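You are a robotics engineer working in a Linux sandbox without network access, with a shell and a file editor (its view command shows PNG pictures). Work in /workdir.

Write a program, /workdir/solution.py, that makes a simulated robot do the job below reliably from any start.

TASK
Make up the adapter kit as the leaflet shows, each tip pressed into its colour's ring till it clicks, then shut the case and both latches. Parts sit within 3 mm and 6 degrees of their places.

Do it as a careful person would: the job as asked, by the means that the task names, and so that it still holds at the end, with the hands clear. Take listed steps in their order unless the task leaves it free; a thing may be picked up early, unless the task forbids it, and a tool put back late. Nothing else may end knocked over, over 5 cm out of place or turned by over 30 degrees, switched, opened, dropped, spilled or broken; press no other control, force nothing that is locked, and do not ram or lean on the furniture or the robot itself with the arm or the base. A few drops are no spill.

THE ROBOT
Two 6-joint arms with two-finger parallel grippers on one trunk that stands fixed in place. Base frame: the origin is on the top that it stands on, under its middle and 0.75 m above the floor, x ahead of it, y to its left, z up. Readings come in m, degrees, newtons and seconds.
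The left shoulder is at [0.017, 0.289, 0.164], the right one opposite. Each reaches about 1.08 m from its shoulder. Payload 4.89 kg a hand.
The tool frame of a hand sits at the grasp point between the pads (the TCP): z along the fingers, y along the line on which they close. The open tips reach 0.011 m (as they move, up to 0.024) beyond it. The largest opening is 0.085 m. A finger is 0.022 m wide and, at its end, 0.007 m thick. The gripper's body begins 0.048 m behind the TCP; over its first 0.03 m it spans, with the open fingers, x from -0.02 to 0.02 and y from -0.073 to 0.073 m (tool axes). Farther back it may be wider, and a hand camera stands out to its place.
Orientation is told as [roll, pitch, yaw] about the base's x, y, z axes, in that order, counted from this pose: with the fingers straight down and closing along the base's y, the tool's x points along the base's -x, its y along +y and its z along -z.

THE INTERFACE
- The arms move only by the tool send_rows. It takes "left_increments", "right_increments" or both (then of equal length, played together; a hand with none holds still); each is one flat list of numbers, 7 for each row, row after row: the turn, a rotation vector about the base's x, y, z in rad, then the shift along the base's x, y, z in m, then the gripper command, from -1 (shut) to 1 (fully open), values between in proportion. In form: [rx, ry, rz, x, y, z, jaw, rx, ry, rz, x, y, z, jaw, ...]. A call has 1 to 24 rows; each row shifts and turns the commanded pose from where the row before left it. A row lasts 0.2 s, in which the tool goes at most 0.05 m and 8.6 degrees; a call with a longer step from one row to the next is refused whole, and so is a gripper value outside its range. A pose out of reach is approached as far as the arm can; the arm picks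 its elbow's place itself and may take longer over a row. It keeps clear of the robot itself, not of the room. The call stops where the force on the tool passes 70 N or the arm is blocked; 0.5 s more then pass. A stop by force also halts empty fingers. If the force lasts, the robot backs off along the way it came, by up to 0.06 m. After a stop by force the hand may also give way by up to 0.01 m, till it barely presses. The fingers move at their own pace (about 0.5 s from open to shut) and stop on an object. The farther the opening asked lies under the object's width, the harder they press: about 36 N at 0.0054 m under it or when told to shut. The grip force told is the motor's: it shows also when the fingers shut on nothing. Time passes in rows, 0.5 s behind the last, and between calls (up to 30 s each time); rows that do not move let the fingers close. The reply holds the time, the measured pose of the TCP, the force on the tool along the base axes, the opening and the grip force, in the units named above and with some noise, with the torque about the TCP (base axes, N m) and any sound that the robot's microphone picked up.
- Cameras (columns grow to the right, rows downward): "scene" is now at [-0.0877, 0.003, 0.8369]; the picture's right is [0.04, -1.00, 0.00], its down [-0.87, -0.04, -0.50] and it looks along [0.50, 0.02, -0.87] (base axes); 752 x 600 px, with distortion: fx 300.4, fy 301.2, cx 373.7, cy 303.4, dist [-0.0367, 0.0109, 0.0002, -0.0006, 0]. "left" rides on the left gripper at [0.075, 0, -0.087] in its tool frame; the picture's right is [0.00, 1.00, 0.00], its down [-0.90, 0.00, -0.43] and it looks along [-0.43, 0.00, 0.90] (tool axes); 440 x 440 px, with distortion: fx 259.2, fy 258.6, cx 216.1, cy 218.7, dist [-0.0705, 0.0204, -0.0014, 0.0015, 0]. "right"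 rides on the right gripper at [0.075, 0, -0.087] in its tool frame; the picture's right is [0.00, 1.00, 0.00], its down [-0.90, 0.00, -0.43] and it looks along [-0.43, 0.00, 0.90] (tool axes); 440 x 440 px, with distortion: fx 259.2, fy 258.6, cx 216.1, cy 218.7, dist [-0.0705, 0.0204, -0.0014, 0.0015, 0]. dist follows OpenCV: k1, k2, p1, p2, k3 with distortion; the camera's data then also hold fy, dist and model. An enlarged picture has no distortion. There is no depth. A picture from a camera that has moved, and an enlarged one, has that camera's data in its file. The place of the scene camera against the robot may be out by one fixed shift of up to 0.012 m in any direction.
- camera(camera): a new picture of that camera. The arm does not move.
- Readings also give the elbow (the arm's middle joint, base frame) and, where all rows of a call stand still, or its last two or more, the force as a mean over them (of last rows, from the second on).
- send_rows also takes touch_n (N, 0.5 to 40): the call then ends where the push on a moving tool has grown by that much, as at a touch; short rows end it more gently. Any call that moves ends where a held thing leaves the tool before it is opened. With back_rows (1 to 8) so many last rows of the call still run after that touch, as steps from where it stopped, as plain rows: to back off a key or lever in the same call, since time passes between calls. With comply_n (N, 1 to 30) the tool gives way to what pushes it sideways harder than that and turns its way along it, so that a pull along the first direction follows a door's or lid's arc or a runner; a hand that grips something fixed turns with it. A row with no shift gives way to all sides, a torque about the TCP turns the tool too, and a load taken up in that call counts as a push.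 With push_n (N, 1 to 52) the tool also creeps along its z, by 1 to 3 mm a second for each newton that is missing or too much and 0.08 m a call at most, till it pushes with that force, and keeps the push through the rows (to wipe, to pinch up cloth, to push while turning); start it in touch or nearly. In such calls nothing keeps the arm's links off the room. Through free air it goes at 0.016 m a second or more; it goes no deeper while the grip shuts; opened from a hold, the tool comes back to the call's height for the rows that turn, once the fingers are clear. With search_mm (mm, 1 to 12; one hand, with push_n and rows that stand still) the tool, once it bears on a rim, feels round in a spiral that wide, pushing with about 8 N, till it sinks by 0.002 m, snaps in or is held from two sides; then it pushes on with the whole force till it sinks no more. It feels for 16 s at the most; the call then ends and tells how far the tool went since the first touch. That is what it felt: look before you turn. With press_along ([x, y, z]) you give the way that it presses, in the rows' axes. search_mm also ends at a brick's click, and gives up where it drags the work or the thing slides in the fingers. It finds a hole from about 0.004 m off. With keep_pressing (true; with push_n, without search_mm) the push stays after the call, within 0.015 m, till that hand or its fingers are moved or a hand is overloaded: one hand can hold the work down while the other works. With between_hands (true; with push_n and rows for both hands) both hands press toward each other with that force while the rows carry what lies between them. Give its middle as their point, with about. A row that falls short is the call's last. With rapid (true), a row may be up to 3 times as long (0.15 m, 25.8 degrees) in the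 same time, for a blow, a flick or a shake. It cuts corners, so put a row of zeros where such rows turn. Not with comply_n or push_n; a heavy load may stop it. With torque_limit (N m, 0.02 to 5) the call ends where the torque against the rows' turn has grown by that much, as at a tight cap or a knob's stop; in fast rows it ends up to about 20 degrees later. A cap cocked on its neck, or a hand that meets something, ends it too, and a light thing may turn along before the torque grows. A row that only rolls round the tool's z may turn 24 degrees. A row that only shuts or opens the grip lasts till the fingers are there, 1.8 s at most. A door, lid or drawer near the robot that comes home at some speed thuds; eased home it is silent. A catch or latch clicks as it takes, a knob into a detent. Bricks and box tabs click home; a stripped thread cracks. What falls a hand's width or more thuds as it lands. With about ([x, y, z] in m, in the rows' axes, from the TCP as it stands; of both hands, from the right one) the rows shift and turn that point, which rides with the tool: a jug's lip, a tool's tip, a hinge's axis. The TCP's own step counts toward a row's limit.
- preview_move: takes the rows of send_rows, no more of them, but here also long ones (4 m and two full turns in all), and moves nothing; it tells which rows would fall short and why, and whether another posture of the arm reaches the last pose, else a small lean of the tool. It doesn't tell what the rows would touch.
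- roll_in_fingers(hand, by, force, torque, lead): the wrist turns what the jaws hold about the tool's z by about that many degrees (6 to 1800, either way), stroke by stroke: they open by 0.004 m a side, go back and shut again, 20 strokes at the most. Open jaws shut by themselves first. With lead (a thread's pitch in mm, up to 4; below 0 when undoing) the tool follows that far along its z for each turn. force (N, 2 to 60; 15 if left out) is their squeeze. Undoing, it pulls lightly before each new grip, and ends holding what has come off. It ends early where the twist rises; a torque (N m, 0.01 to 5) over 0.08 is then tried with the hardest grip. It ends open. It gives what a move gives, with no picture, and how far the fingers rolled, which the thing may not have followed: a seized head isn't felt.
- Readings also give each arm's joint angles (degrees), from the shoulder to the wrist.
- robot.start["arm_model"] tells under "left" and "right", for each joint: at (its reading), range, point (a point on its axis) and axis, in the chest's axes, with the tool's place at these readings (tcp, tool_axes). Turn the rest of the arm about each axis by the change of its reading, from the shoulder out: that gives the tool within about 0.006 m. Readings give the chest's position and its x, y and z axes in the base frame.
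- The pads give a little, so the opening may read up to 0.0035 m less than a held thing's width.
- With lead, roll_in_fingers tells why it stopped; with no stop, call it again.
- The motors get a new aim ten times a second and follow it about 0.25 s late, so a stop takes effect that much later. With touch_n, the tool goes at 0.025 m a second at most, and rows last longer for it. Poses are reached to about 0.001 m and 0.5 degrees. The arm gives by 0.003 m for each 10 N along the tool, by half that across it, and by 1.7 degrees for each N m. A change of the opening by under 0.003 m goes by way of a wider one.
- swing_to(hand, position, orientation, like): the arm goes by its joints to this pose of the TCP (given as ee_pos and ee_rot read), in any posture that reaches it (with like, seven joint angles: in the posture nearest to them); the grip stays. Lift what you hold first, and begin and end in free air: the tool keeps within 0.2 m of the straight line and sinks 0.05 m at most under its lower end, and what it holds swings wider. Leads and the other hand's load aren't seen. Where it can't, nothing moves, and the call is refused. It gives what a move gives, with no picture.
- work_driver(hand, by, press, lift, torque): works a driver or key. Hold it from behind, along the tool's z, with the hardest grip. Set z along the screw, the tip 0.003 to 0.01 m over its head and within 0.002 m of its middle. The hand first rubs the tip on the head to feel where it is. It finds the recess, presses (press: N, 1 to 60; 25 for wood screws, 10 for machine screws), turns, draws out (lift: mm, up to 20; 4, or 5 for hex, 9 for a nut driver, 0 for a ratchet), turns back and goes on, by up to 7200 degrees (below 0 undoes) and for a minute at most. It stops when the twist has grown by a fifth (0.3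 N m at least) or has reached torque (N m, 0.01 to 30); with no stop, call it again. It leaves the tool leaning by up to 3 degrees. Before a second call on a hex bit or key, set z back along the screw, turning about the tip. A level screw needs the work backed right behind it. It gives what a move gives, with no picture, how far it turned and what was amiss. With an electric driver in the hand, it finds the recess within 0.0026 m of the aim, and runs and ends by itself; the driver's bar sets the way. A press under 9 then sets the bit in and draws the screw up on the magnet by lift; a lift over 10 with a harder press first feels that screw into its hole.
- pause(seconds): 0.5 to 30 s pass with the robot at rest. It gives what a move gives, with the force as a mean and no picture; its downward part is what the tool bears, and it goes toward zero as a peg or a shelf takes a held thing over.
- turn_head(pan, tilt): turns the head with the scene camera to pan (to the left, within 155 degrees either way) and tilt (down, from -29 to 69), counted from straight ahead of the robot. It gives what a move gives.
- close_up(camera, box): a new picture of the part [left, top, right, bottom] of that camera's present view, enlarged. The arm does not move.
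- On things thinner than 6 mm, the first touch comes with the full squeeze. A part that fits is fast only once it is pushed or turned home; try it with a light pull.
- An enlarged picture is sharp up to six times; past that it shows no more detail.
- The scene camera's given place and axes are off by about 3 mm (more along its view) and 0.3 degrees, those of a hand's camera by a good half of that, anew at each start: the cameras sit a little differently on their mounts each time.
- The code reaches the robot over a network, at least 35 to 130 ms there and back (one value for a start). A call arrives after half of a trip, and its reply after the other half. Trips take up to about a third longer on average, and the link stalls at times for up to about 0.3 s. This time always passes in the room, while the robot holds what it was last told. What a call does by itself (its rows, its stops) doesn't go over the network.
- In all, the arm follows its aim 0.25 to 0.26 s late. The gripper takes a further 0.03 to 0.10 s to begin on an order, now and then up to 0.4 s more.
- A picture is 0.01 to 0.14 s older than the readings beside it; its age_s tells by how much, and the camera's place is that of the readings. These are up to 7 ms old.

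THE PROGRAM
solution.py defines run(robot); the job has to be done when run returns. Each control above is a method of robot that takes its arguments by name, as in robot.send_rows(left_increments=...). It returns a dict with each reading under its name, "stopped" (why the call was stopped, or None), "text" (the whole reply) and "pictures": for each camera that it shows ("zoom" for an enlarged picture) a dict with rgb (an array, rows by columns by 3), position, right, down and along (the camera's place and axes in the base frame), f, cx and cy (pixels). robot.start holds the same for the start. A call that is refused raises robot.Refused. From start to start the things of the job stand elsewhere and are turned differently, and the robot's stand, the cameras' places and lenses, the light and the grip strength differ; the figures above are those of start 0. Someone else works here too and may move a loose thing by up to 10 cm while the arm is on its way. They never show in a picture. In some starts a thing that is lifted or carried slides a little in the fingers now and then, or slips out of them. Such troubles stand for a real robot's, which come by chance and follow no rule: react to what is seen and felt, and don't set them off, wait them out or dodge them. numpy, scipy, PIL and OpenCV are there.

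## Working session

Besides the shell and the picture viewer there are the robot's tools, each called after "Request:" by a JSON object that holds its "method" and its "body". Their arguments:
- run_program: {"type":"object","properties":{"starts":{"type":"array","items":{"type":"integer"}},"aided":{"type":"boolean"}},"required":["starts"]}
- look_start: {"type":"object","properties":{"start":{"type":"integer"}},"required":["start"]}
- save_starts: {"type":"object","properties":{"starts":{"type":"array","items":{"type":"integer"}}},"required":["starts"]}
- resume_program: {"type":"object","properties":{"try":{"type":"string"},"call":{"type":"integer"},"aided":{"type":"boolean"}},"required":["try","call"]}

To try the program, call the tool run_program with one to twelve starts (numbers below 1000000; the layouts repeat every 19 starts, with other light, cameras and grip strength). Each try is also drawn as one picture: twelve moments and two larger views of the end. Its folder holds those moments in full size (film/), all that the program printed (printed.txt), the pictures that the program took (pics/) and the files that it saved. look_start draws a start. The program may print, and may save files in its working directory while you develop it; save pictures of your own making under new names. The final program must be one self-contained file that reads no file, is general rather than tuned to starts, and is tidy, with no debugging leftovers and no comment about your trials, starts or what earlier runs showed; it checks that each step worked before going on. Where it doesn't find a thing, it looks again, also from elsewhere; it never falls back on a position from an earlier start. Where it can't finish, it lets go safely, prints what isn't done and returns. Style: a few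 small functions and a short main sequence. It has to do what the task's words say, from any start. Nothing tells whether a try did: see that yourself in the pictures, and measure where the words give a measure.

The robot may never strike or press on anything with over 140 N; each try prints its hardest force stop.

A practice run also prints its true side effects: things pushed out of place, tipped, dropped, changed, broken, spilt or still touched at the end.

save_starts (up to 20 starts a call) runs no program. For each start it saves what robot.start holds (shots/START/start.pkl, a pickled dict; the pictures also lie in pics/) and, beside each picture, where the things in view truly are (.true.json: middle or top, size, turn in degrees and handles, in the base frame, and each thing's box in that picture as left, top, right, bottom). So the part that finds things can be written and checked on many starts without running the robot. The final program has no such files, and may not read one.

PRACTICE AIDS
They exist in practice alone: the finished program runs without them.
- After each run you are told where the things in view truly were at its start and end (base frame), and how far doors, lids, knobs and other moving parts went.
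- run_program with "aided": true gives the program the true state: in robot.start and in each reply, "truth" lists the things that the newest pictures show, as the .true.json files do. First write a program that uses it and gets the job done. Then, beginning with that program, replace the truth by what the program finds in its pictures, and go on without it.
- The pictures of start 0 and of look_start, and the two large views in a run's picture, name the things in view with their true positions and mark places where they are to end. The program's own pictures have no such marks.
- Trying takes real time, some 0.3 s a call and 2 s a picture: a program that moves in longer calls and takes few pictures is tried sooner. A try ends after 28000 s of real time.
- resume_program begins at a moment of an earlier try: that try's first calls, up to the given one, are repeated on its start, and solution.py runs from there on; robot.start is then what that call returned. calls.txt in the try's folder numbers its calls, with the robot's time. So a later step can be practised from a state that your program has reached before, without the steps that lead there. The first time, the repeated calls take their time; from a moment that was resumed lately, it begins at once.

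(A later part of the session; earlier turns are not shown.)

```bash
cd /workdir/runs/031_start1; awk '$1>=318 && $1<=480' log.txt | cut -c1-230
```

```text
 319  820     play l 11 {'touch_n': 3} True miss [1.0, 1.2, 0.8] F [0.5, -0.5, 1.1] open 0.0475
 319  820 lower (left,[340.7 -364.3 36.3 y118 t180],3) -> 0.001 
 321  823 take (_,US,Plan(left 1.1+1.0+1.6 p0 w34 o48)) -> None 
 322  827 carry (left,US,[29.853, -10.278, 137.239, 126.962, 90.0, -55.675]) -> None 
 323  827     fit line_up case [-0.1, 0.3, 0.0] [0.0, 0.0, -0.0] [0.78] truth-belief [0.0, 0.4] yaw -86.0/-85.5
 323  827     hand US [0.0, 0.0, 0.0] truth-belief [-0.2, -0.1, -0.6] tilt 0/0 yaw 94.0/-85
 323  827 in_hand (left,US,_) -> None 
 325  832     send_rows {'touch_n': 6} stopped: stopped in row 16 (left hand): the force on the tool changed by as much as was asked []
 325  832     play l 16 {'touch_n': 6} False miss [-0.2, 1.0, 2.8] F [1.3, -0.1, -0.8] open 0.0344
 325  832 lower (left,[285.9 135.9 45.8 y94 t180],6) -> -0.0 
 325  832 press_in (left,US,[285.9 135.9 45.8 y94 t180]) -> _ 
 328  835     fit shows US [-0.5, 0.5, -0.1] [-0.3, 0.1, 0.1] [0.73] truth-belief [0.1, 0.2, -0.2] tilt 0/0 yaw 94.0/-86
 328  835     rate US 0.63
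 328  835 seat_part (_,left,US,_) -> None 
 328  835 choose (_,AU) -> (Plan(right 0.7+3.6+1.4 p45 w38 o43),False) 
 328  835 next_move (_,(AU)) -> (AU,Plan(right 0.7+3.6+1.4 p45 w38 o43),False) 
 331  846     fit shows AU [0.5, -0.4, 0.0] [0.0, 0.0, 0.3] [0.78] truth-belief [-0.1, 0.2, 0.5] tilt 33/34 yaw 90.0/90
 331  846     rate AU 0.71
 333  850     play r 11 {'touch_n': 3} True miss [1.3, 0.6, -0.1] F [-0.3, 0.4, 0.1] open 0.043
 333  850 lower (right,[404.3 -146.2 38.8 y180 t169],3) -> -0.0 
 335  852 take (_,AU,Plan(right 0.7+3.6+1.4 p45 w38 o43)) -> None 
 335  852 DROP AU [342.1 -137.1 60.7 y44 t34]
 337  857 carry (right,AU,[47.595, 14.691, 112.818, 91.067, 118.48, 147.146]) TROUBLE the AU has slipped out of the fingers
 337  857 set_down (_,right,AU,_) TROUBLE the AU has slipped out of the fingers
 344  862 look_over (_) -> None 4s
 348  874 recognise ((AU),(_,_),[351.8 -137.5 19.0 y30 t0],..) -> ((0.71,AU,[344.6 -135.9 26.2 y28 t0],..),0.221) 
 348  874     found AU 0.71 truth-belief [0.4, 0.9, 0.6] tilt 0/0 yaw 28.0/28
 348  874 inspect (_,AU,[351.8 -137.5 19.0 y30 t0]) -> (0.71,AU,[344.6 -135.9 26.2 y28 t0],..) 
 348  874 survey (_,(AU)) -> None 3s
 348  874 find_again (_,(AU)) -> None 7s
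 348  874 choose (_,AU) -> (Plan(left 1.1+0.6+1.5 p0 w34 o48),True) 
 348  874 next_move (_,(AU)) -> (AU,Plan(left 1.1+0.6+1.5 p0 w34 o48),True) 
 351  885     fit shows AU [-0.3, 0.3, -0.0] [0.0, -0.0, -0.2] [0.78] truth-belief [0.4, 0.9, 0.6] tilt 0/0 yaw 28.0/28
 351  885     rate AU 0.68
 353  889     play l 11 {'touch_n': 3} True miss [0.1, 0.7, 0.0] F [0.0, -0.2, 0.0] open 0.0475
 353  889 lower (left,[344.6 -135.9 52.3 y-152 t180],3) -> 0.0 
 355  892 take (_,AU,Plan(left 1.1+0.6+1.5 p0 w34 o48)) -> None 
 356  895 carry (left,AU,[36.102, -3.577, 131.643, 128.066, 90.0, -49.426]) -> None 
 357  895     fit line_up case [0.0, -0.1, -0.0] [-0.0, -0.0, 0.1] [0.76] truth-belief [0.0, 0.4] yaw -86.0/-85.5
 357  895     hand AU [0.0, 0.0, 0.0] truth-belief [-0.3, -0.2, -0.5] tilt 1/0 yaw -85.0/-86
 357  895 in_hand (left,AU,_) -> None 
 359  900     send_rows {'touch_n': 6} stopped: stopped in row 16 (left hand): the force on the tool changed by as much as was asked []
 359  900     play l 16 {'touch_n': 6} False miss [-0.4, -0.5, 2.8] F [-0.8, 0.2, 0.0] open 0.0341
 359  900 lower (left,[289.8 86.2 44.8 y94 t180],6) -> -0.0 
 359  900 press_in (left,AU,[289.8 86.2 44.8 y94 t180]) -> _ 
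 362  903     fit shows AU [-0.7, -0.4, -0.0] [0.0, -0.2, 0.1] [0.72] truth-belief [0.2, -0.6, 0.4] tilt 0/0 yaw -86.0/-86
 362  903     rate AU 0.62
 362  903 seat_part (_,left,AU,_) -> None 
 362  903 pack (_,(US,AU)) -> None 12s
 362  903 choose (_,car plug) -> (Plan(left 11.1+1.4+1.4 p30 w23 o37),True) 
 362  903 next_move (_,(car plug)) -> (car plug,Plan(left 11.1+1.4+1.4 p30 w23 o37),True) 
 365  913     fit shows car plug [-0.6, 0.9, 0.0] [0.0, -0.0, -0.2] [0.59] truth-belief [-0.6, 1.0, 0.5] tilt 0/0 yaw -175.0/-175
 365  913     rate car plug 0.54
 367  917     play l 11 {'touch_n': 3} True miss [0.1, 0.1, -0.2] F [-0.8, -0.5, -0.5] open 0.0368
 367  917 lower (left,[212.3 477.6 42.9 y5 t150],3) -> -0.0 
 369  919 take (_,car plug,Plan(left 11.1+1.4+1.4 p30 w23 o37)) -> None 
 371  929 carry (left,car plug,[25.426, -6.022, 144.536, 154.569, 64.313, -56.419]) -> None 
 372  929     fit line_up case [-0.5, 0.6, 0.0] [0.0, -0.0, -0.1] [0.66] truth-belief [0.0, 0.4] yaw -86.0/-85.5
 372  929     hand car plug [0.0, 0.0, 0.0] truth-belief [0.0, -0.8, 0.3] tilt 0/0 yaw -86.0/-85
 372  929 in_hand (left,car plug,_) -> None 
 374  934     send_rows {'touch_n': 6} stopped: stopped in row 16 (left hand): the force on the tool changed by as much as was asked []
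 374  934     play l 16 {'touch_n': 6} False miss [0.3, -1.5, 2.9] F [0.0, 0.8, 0.7] open 0.0228
 374  934 lower (left,[292.9 44.9 51.1 y94 t150],6) -> -0.0 
 374  934 press_in (left,car plug,[292.9 44.9 51.1 y94 t150]) -> _ 
 377  936     fit shows car plug [-0.8, -0.2, 0.6] [1.0, -0.9, 0.1] [0.67] truth-belief [0.6, -1.1, 0.3] tilt 0/0 yaw -86.0/-86
 377  936     rate car plug 0.6
 377  936 seat_part (_,left,car plug,_) -> None 
 377  936 pack (_,(car plug)) -> None 
 377  936 choose (_,pink) -> (Plan(right 0.6+0.6+1.9 p0 w12 o26),True) 
 377  936 next_move (_,..) -> (pink,Plan(right 0.6+0.6+1.9 p0 w12 o26),True) 
 380  946     fit shows pink [0.1, 0.2, 0.0] [0.0, 0.0, 0.2] [0.46] truth-belief [-0.2, 0.4, 0.5] tilt 0/0 yaw 134.0/150
 380  946     rate pink 0.4
 382  950     play r 11 {'touch_n': 3} True miss [0.6, 0.4, -0.3] F [0.2, 0.6, 0.2] open 0.0261
 382  950 lower (right,[407.2 -353.4 36.8 y165 t180],3) -> -0.0 
 384  952 take (_,pink,Plan(right 0.6+0.6+1.9 p0 w12 o26)) -> None 
 385  957 carry (right,pink,[59.194, 19.087, 104.707, 123.794, 90.0, 54.722]) -> None 
 386  957     fit line_up case [0.4, -0.5, -0.0] [0.0, 0.0, 0.0] [0.74] truth-belief [0.0, 0.4] yaw -86.0/-85.5
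 386  957     hand pink [0.0, 0.0, 0.0] truth-belief [0.3, 0.2, -0.1] tilt 1/0 yaw 153.0/5
 386  957 in_hand (right,pink,_) -> None 
 388  962     send_rows {'touch_n': 10} stopped: stopped in row 16 (right hand): the force on the tool changed by as much as was asked ['heard: snap']
 388  962     play r 16 {'touch_n': 10} False miss [-0.0, -0.3, 3.3] F [-0.7, 0.0, 0.5] open 0.012
 388  962 lower (right,[234.5 133.7 45.3 y-176 t180],10) -> 0.0 
 388  962 press_in (right,pink,[234.5 133.7 45.3 y-176 t180]) -> True 
 391  965     fit shows pink [0.1, -0.4, 0.9] [0.0, 0.6, -0.0] [0.49] truth-belief [-0.1, 0.3, 0.7] tilt 0/0 yaw 153.0/4
 391  965     rate pink 0.37
 391  965 seat_part (_,right,pink,_) -> None 
 391  965 choose (_,red) -> (Plan(right 0.7+0.8+2.2 p0 w12 o20),True) 
 391  965 next_move (_,(red,orange,yellow,white)) -> (red,Plan(right 0.7+0.8+2.2 p0 w12 o20),True) 
 393  969     fit shows red [0.1, -0.2, 0.0] [-0.0, 0.0, 1.2] [0.58] truth-belief [0.6, 0.4, 0.5] tilt 0/0 yaw -56.0/156
 393  969     rate red 0.5
 395  973     play r 11 {'touch_n': 3} True miss [-0.2, -0.0, -0.2] F [0.6, -0.6, 0.4] open 0.02
 395  973 lower (right,[404.4 -242.0 36.8 y-174 t180],3) -> -0.0 
 397  975 take (_,red,Plan(right 0.7+0.8+2.2 p0 w12 o20)) -> None 
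 398  979 carry (right,red,[60.873, 22.404, 99.871, 122.275, 90.0, -33.6]) -> None 
 399  979     fit line_up case [0.2, -0.7, -0.0] [0.0, 0.0, 0.0] [0.75] truth-belief [0.0, -0.6] yaw -86.0/-85.5
 399  979     hand red [0.0, 0.0, 0.0] truth-belief [-0.6, 0.4, -0.1] tilt 0/0 yaw 32.0/-86
 399  979 in_hand (right,red,_) -> None 
 400  980 DROP red [232.1 159.6 50.3 y-86 t0]
 401  983     send_rows {'touch_n': 10} stopped: stopped in row 13 (right hand): the force on the tool changed by as much as was asked ['heard: snap']
 401  983     play r 16 {'touch_n': 10} False miss [0.3, 0.5, 9.6] F [-0.4, 0.1, 0.2] open 0.0121
 402  984 lower (right,[231.8 163.4 45.6 y-86 t180],10) -> 0.007 
 403  991     send_rows {'push_n': 10, 'search_mm': 3, 'press_along': [0, 0, -1]} stopped: stopped in row 1 (right hand): it sank and bears again, or is held from two sides []
 403  991     play r 1 {'push_n': 10, 'search_mm': 3, 'press_along': [0, 0, -1]} False miss [3.3, -1.5, 0.2] F [2.8, -0.7, 0.7] open 0.0121
 403  991 press_in (right,red,[231.8 163.4 45.6 y-86 t180]) -> False 
 405  993 carry (right,red,[60.873, 22.404, 99.871, 122.275, 90.0, -33.6]) -> None 
 406  993     fit line_up case [0.3, -1.1, 0.0] [0.0, 0.0, 1.0] [0.15] truth-belief [-5.0, 0.4] yaw -84.0/-85.5
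 407  994     send_rows {} stopped: None ['heard: pop']
 410  997     fit measure_case case [0.0, 0.3, -0.0] [-0.0, 0.0, -0.1] [0.69, 0.63] truth-belief [-0.4, 0.4] yaw -82.0/-81.4
 410  997 measure_case (_) -> None 
 410  997 seat_part (_,right,red,_) TROUBLE the case has moved
 411 1001 carry (right,red,[7.113, -5.331, 134.645, 129.315, 90.0, 1.136]) -> None 
 413 1004     send_rows {'touch_n': 2.5} stopped: stopped in row 9 (right hand): the force on the tool changed by as much as was asked []
 413 1004     play r 13 {'touch_n': 2.5} False miss [0.4, 0.7, 9.9] F [-0.3, 0.2, 0.4] open 0.012
 413 1004 lower (right,[404.2 -242.0 36.8 y-174 t180],2.5) -> 0.007 
 419 1013 recognise ((red),(_,_),[400.9 -241.7 28.4 y-174 t0],..) -> ((0.611,red,[400.0 -241.7 21.5 y4 t0],..),0.168) 
 419 1013     found red 0.61 truth-belief [0.0, 0.7, 0.5] tilt 0/0 yaw -51.0/4
 419 1013 inspect (_,red,[400.9 -241.7 28.4 y-174 t0]) -> (0.611,red,[400.0 -241.7 21.5 y4 t0],..) 
 419 1013 set_down (_,right,red,_) -> None 
 419 1013 choose (_,red) -> (Plan(right 0.7+0.8+2.2 p0 w12 o20),True) 
 419 1013 next_move (_,(red,orange,yellow,white)) -> (red,Plan(right 0.7+0.8+2.2 p0 w12 o20),True) 
 421 1020     fit shows red [-0.4, -0.2, 0.0] [-0.0, 0.0, 0.5] [0.6] truth-belief [0.0, 0.7, 0.5] tilt 0/0 yaw -51.0/4
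 421 1020     rate red 0.51
 423 1024     play r 11 {'touch_n': 3} True miss [-0.2, -0.5, -0.2] F [-0.1, -0.2, -0.1] open 0.0197
 423 1024 lower (right,[404.0 -241.4 36.8 y-176 t180],3) -> -0.0 
 425 1026 take (_,red,Plan(right 0.7+0.8+2.2 p0 w12 o20)) -> None 
 426 1030 carry (right,red,[60.104, 16.379, 108.498, 124.877, 90.0, -38.442]) -> None 
 427 1030     fit line_up case [0.2, -0.1, 0.0] [0.0, 0.0, -0.0] [0.73] truth-belief [-0.4, 0.1] yaw -82.0/-81.5
 427 1030     hand red [0.0, 0.0, 0.0] truth-belief [-0.1, -0.3, 0.5] tilt 0/0 yaw 43.0/-81
 427 1030 in_hand (right,red,_) -> None 
 429 1035     send_rows {'touch_n': 10} stopped: None ['heard: snap']
 429 1035     play r 16 {'touch_n': 10} True miss [-0.2, 0.9, 3.1] F [-2.1, 0.8, 6.5] open 0.0119
 429 1035 lower (right,[213.7 116.5 45.0 y-81 t180],10) -> 0.0 
 429 1035 press_in (right,red,[213.7 116.5 45.0 y-81 t180]) -> True 
 432 1038     fit shows red [0.2, -0.1, -0.5] [0.0, 0.2, -0.0] [0.6] truth-belief [-0.3, 0.8, 0.7] tilt 0/0 yaw 42.0/-81
 432 1038     rate red 0.49
 432 1038 seat_part (_,right,red,_) -> None 
 432 1038 choose (_,orange) -> (Plan(right 0.6+0.9+2.3 p0 w12 o26),True) 
 432 1038 next_move (_,(orange,yellow,white)) -> (orange,Plan(right 0.6+0.9+2.3 p0 w12 o26),True) 
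 434 1043     fit shows orange [0.4, -0.5, 0.0] [-0.0, 0.0, -0.2] [0.52] truth-belief [0.7, -0.3, 0.5] tilt 0/0 yaw -98.0/149
 434 1043     rate orange 0.43
 436 1047     play r 11 {'touch_n': 3} True miss [0.5, -0.5, -0.3] F [0.3, 0.2, 0.1] open 0.0256
 436 1047 lower (right,[408.3 -198.7 36.8 y-166 t180],3) -> -0.0 
 438 1049 take (_,orange,Plan(right 0.6+0.9+2.3 p0 w12 o26)) -> None 
 439 1052 carry (right,orange,[61.502, 18.781, 105.143, 123.924, 90.0, -37.043]) -> None 
 440 1052     fit line_up case [0.2, 0.0, 0.0] [-0.0, -0.0, 0.0] [0.81] truth-belief [-0.4, 0.1] yaw -81.0/-81.5
 440 1052     hand orange [0.0, 0.0, 0.0] truth-belief [0.4, 0.8, -0.4] tilt 0/0 yaw -14.0/98
 440 1052 in_hand (right,orange,_) -> None 
 442 1057     send_rows {'touch_n': 10} stopped: stopped in row 16 (right hand): the force on the tool changed by as much as was asked ['heard: snap']
 442 1057     play r 16 {'touch_n': 10} False miss [0.1, 0.1, 3.1] F [-0.2, 0.0, 0.5] open 0.0125
 442 1057 lower (right,[210.4 138.3 45.2 y-81 t180],10) -> 0.0 
 442 1057 press_in (right,orange,[210.4 138.3 45.2 y-81 t180]) -> True 
 445 1060     fit shows orange [0.4, -0.3, 0.2] [-1.3, -0.2, 0.0] [0.64] truth-belief [0.6, 1.1, 0.7] tilt 0/0 yaw -14.0/99
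 445 1060     rate orange 0.52
 445 1060 seat_part (_,right,orange,_) -> None 
 445 1060 choose (_,yellow) -> (Plan(left 0.8+1.0+1.2 p0 w12 o26),True) 
 445 1060 next_move (_,(yellow,white)) -> (yellow,Plan(left 0.8+1.0+1.2 p0 w12 o26),True) 
 448 1072     fit shows yellow [-0.3, 0.2, 0.0] [0.0, 0.0, 0.1] [0.4] truth-belief [0.5, -0.1, 0.5] tilt 0/0 yaw -90.0/120
 448 1072     rate yellow 0.39
 450 1076     play l 11 {'touch_n': 3} True miss [-1.6, -0.3, -0.2] F [0.2, 0.3, -0.9] open 0.0257
 450 1076 lower (left,[280.5 -330.9 40.3 y90 t180],3) -> -0.0 
 452 1078 take (_,yellow,Plan(left 0.8+1.0+1.2 p0 w12 o26)) -> None 
 453 1082 carry (left,yellow,[33.256, -24.09, 144.918, 120.828, 90.0, -33.198]) -> None 
 454 1082     fit line_up case [0.2, 0.5, 0.0] [0.0, -0.0, 0.3] [0.68] truth-belief [-0.4, 0.1] yaw -81.0/-81.5
 454 1082     hand yellow [0.0, 0.0, 0.0] truth-belief [-0.3, 0.1, 0.3] tilt 0/0 yaw -66.0/-66
 454 1082 in_hand (left,yellow,_) -> None 
 455 1083 DROP yellow [206.6 163.6 44.3 y-66 t0]
 456 1086     send_rows {'touch_n': 10} stopped: stopped in row 15 (left hand): the force on the tool changed by as much as was asked ['heard: snap']
 456 1086     play l 16 {'touch_n': 10} False miss [0.5, -0.6, 6.2] F [-0.5, -0.1, 0.3] open 0.0124
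 457 1088 lower (left,[206.7 163.4 49.1 y114 t180],10) -> 0.003 
 458 1093     send_rows {'push_n': 10, 'search_mm': 3, 'press_along': [0, 0, -1]} stopped: stopped in row 1 (left hand): it sank and bears again, or is held from two sides []
 458 1093     play l 1 {'push_n': 10, 'search_mm': 3, 'press_along': [0, 0, -1]} False miss [-1.9, 1.6, 0.1] F [0.2, -0.4, 1.5] open 0.0124
 458 1093 press_in (left,yellow,[206.7 163.4 49.1 y114 t180]) -> False 
 460 1096 carry (left,yellow,[33.256, -24.09, 144.918, 120.828, 90.0, -33.198]) -> None 
 461 1096     fit line_up case [0.3, 0.5, 0.0] [0.0, -0.0, -0.6] [0.06] truth-belief [-2.4, 2.1] yaw -79.0/-81.5
 462 1098     send_rows {} stopped: None ['heard: pop']
 465 1100     fit measure_case case [0.7, 0.9, 0.0] [-0.0, -0.0, 2.1] [0.27, 0.2] truth-belief [11.6, -15.1] yaw -67.0/-70.9
 472 1105 look_over (_) -> None 4s
 476 1115     fit measure_case case [-0.6, 0.4, 0.0] [0.0, 0.0, -0.4] [0.28, 0.14] truth-belief [0.5, -1.5] yaw -67.0/-66.6
```

```bash
cd /workdir/runs/031_start11; grep -v "  fit \|  rate \|  hand \|in_hand\| carry (.*None\|recognise\|choose" log.txt | cut -c1-200 | awk '$1>=200' | head -190
```

```text
 200  394 take (_,UK,Plan(left 1.1+0.7+1.6 p0 w34 o48)) -> None 
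 204  402     send_rows {'touch_n': 6} stopped: stopped in row 16 (left hand): the force on the tool changed by as much as was asked []
 204  402     play l 16 {'touch_n': 6} False miss [0.4, -1.1, 2.6] F [0.8, 0.8, 0.2] open 0.0341
 204  402 lower (left,[317.7 121.7 45.1 y84 t180],6) -> -0.0 
 204  402 press_in (left,UK,[317.7 121.7 45.1 y84 t180]) -> _ 
 207  404 seat_part (_,left,UK,_) -> None 
 207  404 next_move (_,(EU)) -> (EU,Plan(left 1.1+0.6+1.6 p0 w34 o48),True) 
 211  413     play l 11 {'touch_n': 3} True miss [-0.5, 0.6, -0.5] F [-0.2, -0.1, -0.2] open 0.0476
 211  413 lower (left,[416.1 -181.0 52.3 y-139 t180],3) -> -0.0 
 213  416 take (_,EU,Plan(left 1.1+0.6+1.6 p0 w34 o48)) -> None 
 213  416 DROP EU [367.9 68.7 122.8 y-50 t0]
 214  421     send_rows {} stopped: None ['heard: thud']
 215  422 carry (left,EU,[21.712, -10.471, 137.386, 126.914, 90.0, -74.166]) TROUBLE the EU has slipped out of the fingers
 215  422 seat_part (_,left,EU,_) TROUBLE the EU has slipped out of the fingers
 222  426 look_over (_) -> None 3s
 234  453 inspect (_,EU,[381.7 47.7 19.0 y0 t0]) -> None 9s
 240  478 inspect (_,EU,[307.7 289.7 19.0 y0 t0]) -> None 12s
 250  535 inspect (_,EU,[325.7 79.7 19.0 y0 t0]) -> None 64s
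 257  575 inspect (_,EU,[389.7 263.7 19.0 y0 t0]) -> None 8s
 263  594 inspect (_,EU,[347.1 275.1 19.0 y60 t0]) -> None 13s
 323  701 inspect (_,EU,[569.8 -108.9 19.0 y30 t0]) -> None 11s
 353  806     found EU 0.51 truth-belief [-78.1, 112.6, 10.9] tilt 90/124 yaw -77.0/-96
 353  806 inspect (_,EU,[370.4 -68.6 19.0 y60 t0]) -> (0.506,EU,[364.7 -41.2 26.8 y-96 t124],..) 59s
 353  806 survey (_,(EU)) -> None 188s
 353  806 find_again (_,(EU)) -> None 192s
 353  806 next_move (_,(EU)) -> (green,Plan(left 1.4+1.6+0.9 p90 w12 o17),False) 9s
 358  848     play l 11 {'touch_n': 3} True miss [0.3, -1.0, -0.4] F [0.3, 0.0, 0.0] open 0.017
 358  848 lower (left,[346.5 -106.5 27.9 y-84 t180],3) -> -0.0 
 360  851 take (_,green,Plan(left 1.4+1.6+0.9 p90 w12 o17)) -> None 
 363  856     send_rows {'touch_n': 2.5} stopped: stopped in row 13 (left hand): the force on the tool changed by as much as was asked []
 363  856     play l 13 {'touch_n': 2.5} False miss [1.1, -0.6, 2.9] F [0.0, 0.0, -0.3] open 0.0119
 363  856 lower (left,[386.8 -193.0 43.6 y-90 t180],2.5) -> -0.0 
 369  862     found green 0.67 truth-belief [-0.2, 0.1, 0.1] tilt 90/90 yaw 0.0/-0
 369  862 inspect (_,green,[387.8 -191.0 21.9 y180 t90]) -> (0.673,green,[388.2 -191.1 21.9 y-0 t90],..) 
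 369  862 set_down (_,left,green,_) -> None 
 369  862 next_move (_,(EU)) -> (None,None,False) 7s
 369  862 make_room (_,_) -> False 
 369  862 next_move (_,(EU)) -> (None,None,False) 7s
 369  862 make_room (_,_) -> False 
 369  862 next_move (_,(EU)) -> (None,None,False) 7s
 369  862 make_room (_,_) -> False 
 369  862 next_move (_,(EU)) -> (None,None,False) 7s
 369  862 make_room (_,_) -> False 
 369  862 GIVEUP ['EU']
 369  862 pack (_,(UK,EU)) -> None 240s
 369  862 next_move (_,(US,AU)) -> (US,Plan(right 1.1+0.6+1.6 p0 w34 o48),True) 
 374  905     play r 11 {'touch_n': 3} True miss [-1.0, 0.2, 0.4] F [-0.7, -0.3, -0.6] open 0.0481
 374  905 lower (right,[376.9 -330.9 52.3 y-175 t180],3) -> 0.0 
 376  908 take (_,US,Plan(right 1.1+0.6+1.6 p0 w34 o48)) -> None 
 376  908 DROP US [242.7 73.2 158.0 y84 t0]
 377  912     send_rows {} stopped: None ['heard: thud']
 378  913 carry (right,US,[48.816, 15.92, 109.326, 125.246, 90.0, -35.307]) TROUBLE the US has slipped out of the fingers
 378  913 seat_part (_,right,US,_) TROUBLE the US has slipped out of the fingers
 385  917 look_over (_) -> None 4s
 389  930     found US 0.7 truth-belief [-0.2, -0.6, -0.3] tilt 0/0 yaw -103.0/76
 389  930 inspect (_,US,[291.7 33.7 19.0 y0 t0]) -> (0.696,US,[289.2 31.6 29.5 y76 t0],..) 4s
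 389  930 survey (_,(US,AU)) -> None 4s
 389  930 find_again (_,(US,AU)) -> None 8s
 389  930 next_move (_,(US,AU)) -> (US,Plan(left 1.1+0.6+1.6 p0 w34 o48),True) 
 393  939     play l 11 {'touch_n': 3} True miss [0.7, 0.5, -0.4] F [0.2, 0.5, -0.3] open 0.0479
 393  939 lower (left,[289.2 31.6 55.6 y76 t180],3) -> -0.0 
 395  943 take (_,US,Plan(left 1.1+0.6+1.6 p0 w34 o48)) -> None 
 399  946     send_rows {'touch_n': 6} stopped: stopped in row 1 (left hand): the force on the tool changed by as much as was asked []
 399  946     play l 16 {'touch_n': 6} False miss [-0.0, -1.4, 45.8] F [-0.2, -0.1, 1.8] open 0.0341
 399  946 lower (left,[312.6 72.8 44.4 y84 t180],6) -> 0.043 
 400  963     play l 1 {'push_n': 10, 'search_mm': 3, 'press_along': [0, 0, -1]} True miss [-1.2, -0.7, -0.4] F [0.6, -1.9, 8.2] open 0.0341
 400  963 press_in (left,US,[312.6 72.8 44.4 y84 t180]) -> _ 
 405  968     send_rows {'touch_n': 6} stopped: stopped in row 2 (left hand): the force on the tool changed by as much as was asked []
 405  968     play l 16 {'touch_n': 6} False miss [-0.1, 0.5, 43.2] F [-0.1, -0.4, 0.2] open 0.0341
 405  968 lower (left,[312.6 72.8 44.4 y84 t180],6) -> 0.04 
 406  985     play l 1 {'push_n': 10, 'search_mm': 3, 'press_along': [0, 0, -1]} True miss [-1.8, -0.8, -0.9] F [1.5, -1.8, 7.6] open 0.0341
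 406  985 press_in (left,US,[312.6 72.8 44.4 y84 t180]) -> _ 
 407  986 seat_part (_,left,US,_) TROUBLE the US does not go in
 410  990     send_rows {'touch_n': 2.5} stopped: stopped in row 5 (left hand): the force on the tool changed by as much as was asked []
 410  990     play l 13 {'touch_n': 2.5} False miss [-0.3, 0.3, 20.0] F [-0.8, 0.0, 1.3] open 0.0341
 410  990 lower (left,[289.3 32.2 55.5 y76 t180],2.5) -> 0.017 
 418 1010     found US 0.68 truth-belief [-0.1, 0.0, 0.6] tilt 38/39 yaw -103.0/-103
 418 1010 inspect (_,US,[288.8 31.8 46.5 y-104 t0]) -> (0.683,US,[292.1 27.9 38.3 y-103 t39],..) 14s
 418 1010 set_down (_,left,US,_) -> None 15s
 418 1010 next_move (_,(US,AU)) -> (US,Plan(left 2.4+0.7+1.8 p20 w34 o48),True) 
 422 1023     play l 11 {'touch_n': 3} True miss [0.4, -0.6, -0.2] F [-0.6, -0.1, 0.5] open 0.0475
 422 1023 lower (left,[292.2 10.8 61.1 y80 t161],3) -> -0.0 
 424 1026 take (_,US,Plan(left 2.4+0.7+1.8 p20 w34 o48)) -> None 
 429 1034     send_rows {'touch_n': 6} stopped: stopped in row 2 (left hand): the force on the tool changed by as much as was asked []
 429 1034     play l 16 {'touch_n': 6} False miss [-0.0, -0.1, 44.6] F [1.5, -1.1, 1.8] open 0.034
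 429 1034 lower (left,[312.5 71.8 47.4 y-96 t160],6) -> 0.042 
 430 1044     send_rows {'push_n': 10, 'search_mm': 3, 'press_along': [0, 0, -1]} stopped: stopped in row 1 (left hand): it sank and bears again, or is held from two sides []
 430 1044     play l 1 {'push_n': 10, 'search_mm': 3, 'press_along': [0, 0, -1]} False miss [0.8, -3.8, -7.4] F [0.3, -0.6, 1.2] open 0.034
 430 1044 press_in (left,US,[312.5 71.8 47.4 y-96 t160]) -> _ 
 435 1049     send_rows {'touch_n': 6} stopped: stopped in row 2 (left hand): the force on the tool changed by as much as was asked []
 435 1049     play l 16 {'touch_n': 6} False miss [1.1, 0.5, 38.0] F [-0.9, 0.4, 2.0] open 0.034
 435 1049 lower (left,[312.5 71.8 47.4 y-96 t160],6) -> 0.035 
 436 1066     play l 1 {'push_n': 10, 'search_mm': 3, 'press_along': [0, 0, -1]} True miss [-0.9, 2.3, -0.5] F [-0.6, -2.7, 8.5] open 0.034
 436 1066 press_in (left,US,[312.5 71.8 47.4 y-96 t160]) -> _ 
 437 1067 seat_part (_,left,US,_) TROUBLE the US does not go in
 441 1078     send_rows {'touch_n': 2.5} stopped: stopped in row 13 (left hand): the force on the tool changed by as much as was asked []
 441 1078     play l 13 {'touch_n': 2.5} False miss [1.2, 0.2, 1.8] F [1.0, 0.3, 0.3] open 0.034
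 441 1078 lower (left,[292.1 10.1 61.2 y80 t161],2.5) -> -0.001 
 449 1097     found US 0.7 truth-belief [-0.6, -0.2, -0.3] tilt 0/0 yaw -101.0/-102
 449 1097 inspect (_,US,[292.9 28.1 37.1 y77 t39]) -> (0.701,US,[292.6 31.2 29.5 y-102 t0],..) 14s
 449 1097 set_down (_,left,US,_) -> None 14s
 449 1097 next_move (_,(US,AU)) -> (US,Plan(left 2.4+0.8+1.8 p20 w34 o48),True) 
 454 1114     play l 11 {'touch_n': 3} True miss [-1.0, 0.3, 0.4] F [-1.2, 0.4, 0.4] open 0.0489
 454 1114 lower (left,[292.8 32.2 57.9 y-102 t160],3) -> 0.0 
 456 1116 take (_,US,Plan(left 2.4+0.8+1.8 p20 w34 o48)) -> None 
 460 1120     send_rows {'touch_n': 6} stopped: stopped in row 2 (left hand): the force on the tool changed by as much as was asked []
 460 1120     play l 16 {'touch_n': 6} False miss [0.1, -0.2, 38.0] F [0.8, 0.7, 1.1] open 0.0338
 460 1120 lower (left,[312.7 73.3 47.4 y-96 t160],6) -> 0.035 
 461 1137     play l 1 {'push_n': 10, 'search_mm': 3, 'press_along': [0, 0, -1]} True miss [-1.9, 2.0, -0.9] F [-0.5, -1.8, 6.6] open 0.0338
 461 1137 press_in (left,US,[312.7 73.3 47.4 y-96 t160]) -> _ 
 466 1141     send_rows {'touch_n': 6} stopped: stopped in row 2 (left hand): the force on the tool changed by as much as was asked []
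 466 1141     play l 16 {'touch_n': 6} False miss [-0.6, 0.6, 37.5] F [-0.2, 0.4, 1.5] open 0.0338
 466 1141 lower (left,[312.7 73.3 47.4 y-96 t160],6) -> 0.034 
 467 1158     play l 1 {'push_n': 10, 'search_mm': 3, 'press_along': [0, 0, -1]} True miss [0.0, 2.5, -0.4] F [-1.5, 1.3, 8.2] open 0.0338
 467 1158 press_in (left,US,[312.7 73.3 47.4 y-96 t160]) -> _ 
 468 1160 seat_part (_,left,US,_) TROUBLE the US does not go in
 471 1165     send_rows {'touch_n': 2.5} stopped: stopped in row 12 (left hand): the force on the tool changed by as much as was asked []
 471 1165     play l 13 {'touch_n': 2.5} False miss [-0.2, -0.5, 3.3] F [-0.4, 0.1, 0.9] open 0.0338
 471 1165 lower (left,[292.8 32.4 58.5 y-102 t160],2.5) -> 0.0 
 477 1173     found US 0.68 truth-belief [0.2, -0.3, -0.3] tilt 0/0 yaw -101.0/79
 477 1173 inspect (_,US,[292.3 30.9 29.8 y79 t0]) -> (0.685,US,[291.8 30.3 29.5 y79 t0],..) 9s
 477 1173 set_down (_,left,US,_) -> None 9s
 477 1173 next_move (_,(US,AU)) -> (US,Plan(left 4.3+1.4+2.5 p45 w34 o48),True) 
 481 1191     play l 11 {'touch_n': 3} True miss [0.6, 0.5, 0.7] F [-0.8, 0.1, 0.8] open 0.0475
 481 1191 lower (left,[290.4 23.1 56.5 y-101 t135],3) -> 0.001 
 483 1194 take (_,US,Plan(left 4.3+1.4+2.5 p45 w34 o48)) -> None 
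 487 1197     send_rows {'touch_n': 6} stopped: stopped in row 2 (left hand): the force on the tool changed by as much as was asked []
 487 1197     play l 16 {'touch_n': 6} False miss [0.2, -0.4, 37.1] F [0.4, 0.1, 1.4] open 0.034
 487 1197 lower (left,[311.9 65.4 46.3 y-96 t135],6) -> 0.034 
 488 1214     play l 1 {'push_n': 10, 'search_mm': 3, 'press_along': [0, 0, -1]} True miss [0.0, 2.2, -0.4] F [-2.7, -0.3, 10.8] open 0.034
 488 1214 press_in (left,US,[311.9 65.4 46.3 y-96 t135]) -> _ 
 493 1219     send_rows {'touch_n': 6} stopped: stopped in row 2 (left hand): the force on the tool changed by as much as was asked []
 493 1219     play l 16 {'touch_n': 6} False miss [-0.4, 0.3, 37.4] F [0.2, 0.1, 0.7] open 0.034
 493 1219 lower (left,[311.9 65.4 46.3 y-96 t135],6) -> 0.034 
 494 1236     play l 1 {'push_n': 10, 'search_mm': 3, 'press_along': [0, 0, -1]} True miss [0.5, 2.7, -0.7] F [-2.0, 0.7, 8.6] open 0.034
 494 1236 press_in (left,US,[311.9 65.4 46.3 y-96 t135]) -> _ 
 495 1237 seat_part (_,left,US,_) TROUBLE the US does not go in
 495 1237 GIVEUP ['US', 'AU']
 495 1237 pack (_,(US,AU)) -> None 52s
 498 1242     send_rows {'touch_n': 2.5} stopped: stopped in row 13 (left hand): the force on the tool changed by as much as was asked []
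 498 1242     play l 13 {'touch_n': 2.5} False miss [-0.6, -1.5, 3.1] F [-0.6, 0.0, 0.8] open 0.034
 498 1242 lower (left,[290.5 23.6 57.4 y-101 t135],2.5) -> 0.0 
 504 1251     found US 0.69 truth-belief [-1.7, 0.0, -0.3] tilt 0/0 yaw -101.0/-101
 504 1251 inspect (_,US,[291.2 28.8 29.6 y-101 t0]) -> (0.692,US,[292.7 29.0 29.5 y-101 t0],..) 3s
 504 1251 set_down (_,left,US,_) -> None 3s
 504 1251 next_move (_,(car plug)) -> (car plug,Plan(right 1.2+0.8+1.8 p0 w23 o37),True) 
 509 1268     play r 11 {'touch_n': 3} True miss [0.8, 0.7, 0.3] F [0.8, -0.7, -0.1] open 0.0369
 509 1268 lower (right,[249.6 332.0 41.1 y-10 t180],3) -> 0.0 
 511 1270 take (_,car plug,Plan(right 1.2+0.8+1.8 p0 w23 o37)) -> None 
 511 1270 DROP car plug [324.0 165.4 120.9 y41 t0]
 512 1276     send_rows {} stopped: None ['heard: thud']
 514 1280 carry (right,car plug,[40.97, 3.659, 124.243, 127.902, 90.0, 136.847]) TROUBLE the car plug has slipped out of the fingers
 514 1280 seat_part (_,right,car plug,_) TROUBLE the car plug has slipped out of the fingers
 521 1284 look_over (_) -> None 4s
 525 1297     found car plug 0.67 truth-belief [-0.7, -0.1, -0.8] tilt 2/0 yaw 50.0/49
 525 1297 inspect (_,car plug,[321.3 162.1 16.0 y10 t0]) -> (0.672,car plug,[321.8 179.2 30.8 y49 t0],..) 
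 525 1297 survey (_,(car plug)) -> None 
 525 1297 find_again (_,(car plug)) -> None 7s
 525 1297 next_move (_,(car plug)) -> (car plug,Plan(left 1.2+0.7+1.7 p0 w23 o37),True) 
 530 1310     play l 11 {'touch_n': 3} True miss [-0.0, -0.0, 1.4] F [0.0, 0.1, -0.3] open 0.0369
 530 1310 lower (left,[318.6 175.5 56.4 y-131 t180],3) -> 0.001 
 532 1312 take (_,car plug,Plan(left 1.2+0.7+1.7 p0 w23 o37)) -> None 
 536 1321     send_rows {'touch_n': 6} stopped: stopped in row 12 (left hand): the force on the tool changed by as much as was asked []
 536 1321     play l 16 {'touch_n': 6} False miss [0.3, -0.4, 11.0] F [-0.4, -0.6, 1.0] open 0.0231
 536 1321 lower (left,[301.7 -32.0 49.4 y84 t179],6) -> 0.008 
 537 1325     send_rows {'push_n': 10, 'search_mm': 3, 'press_along': [0, 0, -1]} stopped: stopped in row 1 (left hand): it sank and bears again, or is held from two sides []
 537 1325     play l 1 {'push_n': 10, 'search_mm': 3, 'press_along': [0, 0, -1]} False miss [-0.4, -0.9, -10.5] F [0.9, -0.1, 1.1] open 0.0231
 537 1325 press_in (left,car plug,[301.7 -32.0 49.4 y84 t179]) -> _ 
 540 1327 seat_part (_,left,car plug,_) -> None 
 540 1327 pack (_,(car plug)) -> None 11s
 540 1327 next_move (_,..) -> (pink,Plan(left 0.6+0.8+1.9 p0 w12 o26),True) 
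 544 1333     play l 11 {'touch_n': 3} True miss [0.3, -0.9, 0.2] F [0.2, 0.6, -0.4] open 0.0255
 544 1333 lower (left,[224.7 -121.7 36.8 y101 t180],3) -> 0.0 
 546 1336 take (_,pink,Plan(left 0.6+0.8+1.9 p0 w12 o26)) -> None 
 546 1336 DROP pink [262.1 22.1 95.2 y-28 t0]
 548 1340 carry (left,pink,[39.63, -5.118, 132.816, 127.698, 90.0, 33.753]) TROUBLE the pink has slipped out of the fingers
 548 1340 seat_part (_,left,pink,_) TROUBLE the pink has slipped out of the fingers
 555 1343 look_over (_) -> None 4s
 566 1368     found pink 0.73 truth-belief [-0.0, -0.8, -0.3] tilt 90/90 yaw -6.0/-7
 566 1368 inspect (_,pink,[282.2 -26.3 19.0 y60 t0]) -> (0.731,pink,[283.6 -26.2 25.3 y-7 t90],..) 
 566 1368 survey (_,..) -> None 3s
 566 1368 find_again (_,..) -> None 7s
 566 1368 next_move (_,..) -> (red,Plan(left 0.7+1.1+1.9 p0 w12 o17),True) 6s
 572 1389     play l 11 {'touch_n': 3} True miss [-0.2, -0.6, 0.1] F [0.1, -1.0, 0.1] open 0.0167
 572 1389 lower (left,[262.0 -386.4 36.8 y118 t180],3) -> 0.0 
 574 1392 take (_,red,Plan(left 0.7+1.1+1.9 p0 w12 o17)) -> None 
 574 1392 DROP red [334.4 -82.8 135.0 y152 t0]
 575 1395     send_rows {} stopped: None ['heard: thud']
 576 1396 carry (left,red,[35.806, -7.986, 135.237, 127.251, 90.0, 29.929]) TROUBLE the red has slipped out of the fingers
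 576 1396 seat_part (_,left,red,_) TROUBLE the red has slipped out of the fingers
```

```bash
cd /workdir/runs/031_start0; grep -n "DROP\|GIVEUP\|TROUBLE the fingers" log.txt | cut -c1-150; echo; n=$(grep -n "DROP white" log.txt | cut -d: -f1); tail -n +$((n-3)) log.txt | grep -v "in_hand\| carry (.*None\|choose" | cut -c1-200 | head -60
```

```text
65: 115  255 DROP lead [362.5 54.8 34.2 y-91 t0]
123: 166  353 DROP EU [293.8 -268.9 86.2 y-23 t12]
158: 199  411 DROP US [269.9 24.7 68.7 y90 t16]
192: 232  467 DROP AU [207.3 106.9 76.2 y-26 t0]
231: 269  536 DROP car plug [297.0 26.5 33.7 y-91 t0]
326: 346  674 DROP yellow [233.6 143.5 95.7 y-47 t0]
391: 412  806 DROP white [303.2 166.4 104.1 y-30 t22]
428: 548 1130 take (_,white,Plan(left 2.8+2.0+2.3 p125 w12 o26)) TROUBLE the fingers did not get hold of the white
441: 562 1190 take (_,white,Plan(left 2.6+1.8+3.7 p145 w12 o26)) TROUBLE the fingers did not get hold of the white
455: 577 1250 take (_,white,Plan(left 10.0+2.3+3.1 p143 w14 o28)) TROUBLE the fingers did not get hold of the white
469: 591 1310 take (_,white,Plan(left 11.7+1.8+2.3 p124 w13 o27)) TROUBLE the fingers did not get hold of the white
470: 591 1310 GIVEUP ['white']
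557: 653 1445 DROP black [232.0 -23.7 77.8 y-85 t90]

 410  804     play r 11 {'touch_n': 3} True miss [0.3, -0.2, -0.2] F [0.0, -0.7, -0.7] open 0.0258
 410  804 lower (right,[324.3 -123.0 39.3 y-45 t120],3) -> -0.0 
 412  806 take (_,white,Plan(right 3.2+3.3+1.6 p30 w12 o26)) -> None 
 412  806 DROP white [303.2 166.4 104.1 y-30 t22]
 415  814 carry (right,white,[69.325, 50.321, 50.174, 74.99, 106.355, 149.449]) TROUBLE the white has slipped out of the fingers
 415  814 seat_part (_,right,white,_) TROUBLE the white has slipped out of the fingers
 422  819 look_over (_) -> None 4s
 426  831 recognise ((white),(_,_),[362.2 -7.1 19.0 y0 t0],..) -> ((0.167,white,[355.1 -3.7 26.2 y-170 t167],..),0.009) 
 428  839 recognise ((white),(_,_,_),[362.2 -7.1 19.0 y0 t0],..) -> ((0.176,white,[359.8 -4.9 25.3 y173 t147],..),0.082) 3s
 428  839 inspect (_,white,[362.2 -7.1 19.0 y0 t0]) -> None 6s
 440  860 recognise ((white),(_,_),[251.2 126.9 19.0 y0 t0],..) -> ((0.087,white,[249.8 127.9 19.8 y-172 t180],..),0.048) 
 442  863 recognise ((white),(_,_,_),[251.2 126.9 19.0 y0 t0],..) -> ((0.222,white,[276.4 128.2 27.3 y-130 t76],..),0.055) 3s
 442  863 inspect (_,white,[251.2 126.9 19.0 y0 t0]) -> None 5s
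 446  871 recognise ((white),(_,_),[330.1 174.9 19.0 y90 t0],..) -> ((0.235,white,[349.8 181.5 41.7 y-173 t90],..),0.084) 
 448  877 recognise ((white),(_,_,_),[330.1 174.9 19.0 y90 t0],..) -> ((0.204,white,[349.4 182.2 39.7 y139 t81],..),0.03) 4s
 448  877 inspect (_,white,[330.1 174.9 19.0 y90 t0]) -> None 7s
 495  962 recognise ((white),(_,_),[456.1 -41.3 19.0 y60 t0],..) -> ((0.29,white,[461.0 -47.7 13.4 y-102 t162],..),0.015) 
 497  971 recognise ((white),(_,_,_),[461.0 -47.7 13.4 y-102 t162],..) -> ((0.248,white,[461.0 -48.9 13.4 y-102 t166],..),0.043) 4s
 497  971 inspect (_,white,[456.1 -41.3 19.0 y60 t0]) -> None 9s
 520 1029 recognise ((white),(_,_),[457.5 -386.0 19.0 y60 t0],..) -> ((0.291,white,[460.0 -366.4 7.8 y173 t91],..),0.074) 
 523 1038 recognise ((white),(_,_,_),[460.0 -366.4 7.8 y173 t91],..) -> ((0.256,white,[455.6 -372.1 20.9 y-10 t88],..),0.034) 3s
 523 1038 inspect (_,white,[457.5 -386.0 19.0 y60 t0]) -> None 6s
 531 1061 recognise ((white),(_,_),[578.3 289.9 19.0 y60 t0],..) -> ((0.403,white,[582.0 283.8 49.5 y61 t95],..),0.081) 
 534 1070 recognise ((white),(_,_,_),[582.0 283.8 49.5 y61 t95],..) -> ((0.495,white,[581.7 278.4 49.1 y6 t93],..),0.1) 3s
 534 1070     found white 0.49 truth-belief [-260.7, -138.4, -16.4] tilt 122/93 yaw 17.0/6
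 534 1070 inspect (_,white,[578.3 289.9 19.0 y60 t0]) -> (0.495,white,[581.7 278.4 49.1 y6 t93],..) 7s
 534 1070 survey (_,(white)) -> None 50s
 534 1070 find_again (_,(white)) -> None 54s
 534 1070 next_move (_,(white)) -> (white,Plan(left 2.8+2.0+2.3 p125 w12 o26),False) 29s
 536 1105     fit shows white [-0.0, -1.2, 0.0] [0.0, 0.0, 1.0] [0.42] truth-belief [-260.7, -138.4, -16.4] tilt 122/93 yaw 17.0/6
 536 1105     rate white 0.41
 538 1108     send_rows {'touch_n': 3} stopped: stopped in row 9 (left hand): the force on the tool changed by as much as was asked []
 538 1108     play l 11 {'touch_n': 3} False miss [2.4, -0.8, 8.0] F [-0.3, 0.5, 1.4] open 0.0254
 538 1108 lower (left,[587.3 265.3 71.1 y80 t145],3) -> 0.008 
 544 1119 recognise ((white),(_,_),[581.7 278.4 49.1 y6 t93],..) -> ((0.459,white,[581.5 278.0 49.1 y7 t94],..),0.161) 
 546 1124 recognise ((white),(_,_,_),[581.5 278.0 49.1 y7 t94],..) -> ((0.475,white,[581.6 278.0 49.3 y4 t94],..),0.114) 3s
 548 1130 recognise ((white),(_,_,_,_),[581.6 278.0 49.3 y4 t94],..) -> ((0.478,white,[581.5 278.1 49.2 y3 t93],..),0.099) 4s
 548 1130     found white 0.48 truth-belief [-260.5, -138.1, -16.5] tilt 122/93 yaw 17.0/3
 548 1130 inspect (_,white,[581.7 278.4 49.1 y6 t93]) -> (0.478,white,[581.5 278.1 49.2 y3 t93],..) 11s
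 548 1130 take (_,white,Plan(left 2.8+2.0+2.3 p125 w12 o26)) TROUBLE the fingers did not get hold of the white
 548 1130 next_move (_,(white)) -> (white,Plan(left 2.6+1.8+3.7 p145 w12 o26),False) 29s
 550 1165     fit shows white [0.1, -0.4, -0.0] [0.0, 0.0, 0.6] [0.41] truth-belief [-260.5, -138.1, -16.5] tilt 122/93 yaw 17.0/3
 550 1165     rate white 0.41
 552 1168     send_rows {'touch_n': 3} stopped: stopped in row 8 (left hand): the force on the tool changed by as much as was asked []
 552 1168     play l 11 {'touch_n': 3} False miss [2.3, -0.6, 8.6] F [-0.4, 0.2, 1.1] open 0.0254
 552 1168 lower (left,[586.4 266.8 68.0 y71 t127],3) -> 0.009 
 558 1179 recognise ((white),(_,_),[581.5 278.1 49.2 y3 t93],..) -> ((0.457,white,[581.4 278.0 48.7 y6 t96],..),0.143) 
 560 1184 recognise ((white),(_,_,_),[581.4 278.0 48.7 y6 t96],..) -> ((0.477,white,[581.5 278.1 49.0 y4 t94],..),0.101) 3s
 562 1190 recognise ((white),(_,_,_,_),[581.5 278.1 49.0 y4 t94],..) -> ((0.484,white,[581.6 278.1 49.1 y4 t94],..),0.08) 4s
 562 1190     found white 0.48 truth-belief [-260.6, -138.1, -16.4] tilt 122/94 yaw 17.0/4
 562 1190 inspect (_,white,[581.5 278.1 49.2 y3 t93]) -> (0.484,white,[581.6 278.1 49.1 y4 t94],..) 11s
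 562 1190 take (_,white,Plan(left 2.6+1.8+3.7 p145 w12 o26)) TROUBLE the fingers did not get hold of the white
 562 1190 next_move (_,(white)) -> (white,Plan(left 10.0+2.3+3.1 p143 w14 o28),False) 62s
 565 1226     fit shows white [0.4, -0.1, 0.0] [-0.0, 0.0, -1.0] [0.39] truth-belief [-260.6, -138.1, -16.4] tilt 122/94 yaw 17.0/4
 565 1226     rate white 0.41
 567 1229     send_rows {'touch_n': 3} stopped: stopped in row 6 (left hand): the force on the tool changed by as much as was asked []
 567 1229     play l 11 {'touch_n': 3} False miss [6.9, -2.3, 13.2] F [0.2, -0.9, 1.1] open 0.0274
 567 1229 lower (left,[589.2 267.1 67.1 y50 t129],3) -> 0.013 
 573 1239 recognise ((white),(_,_),[581.6 278.1 49.1 y4 t94],..) -> ((0.461,white,[581.0 277.8 48.6 y-5 t89],..),0.19) 
 575 1245 recognise ((white),(_,_,_),[581.0 277.8 48.6 y-5 t89],..) -> ((0.477,white,[581.3 278.2 49.3 y6 t93],..),0.103) 3s
```

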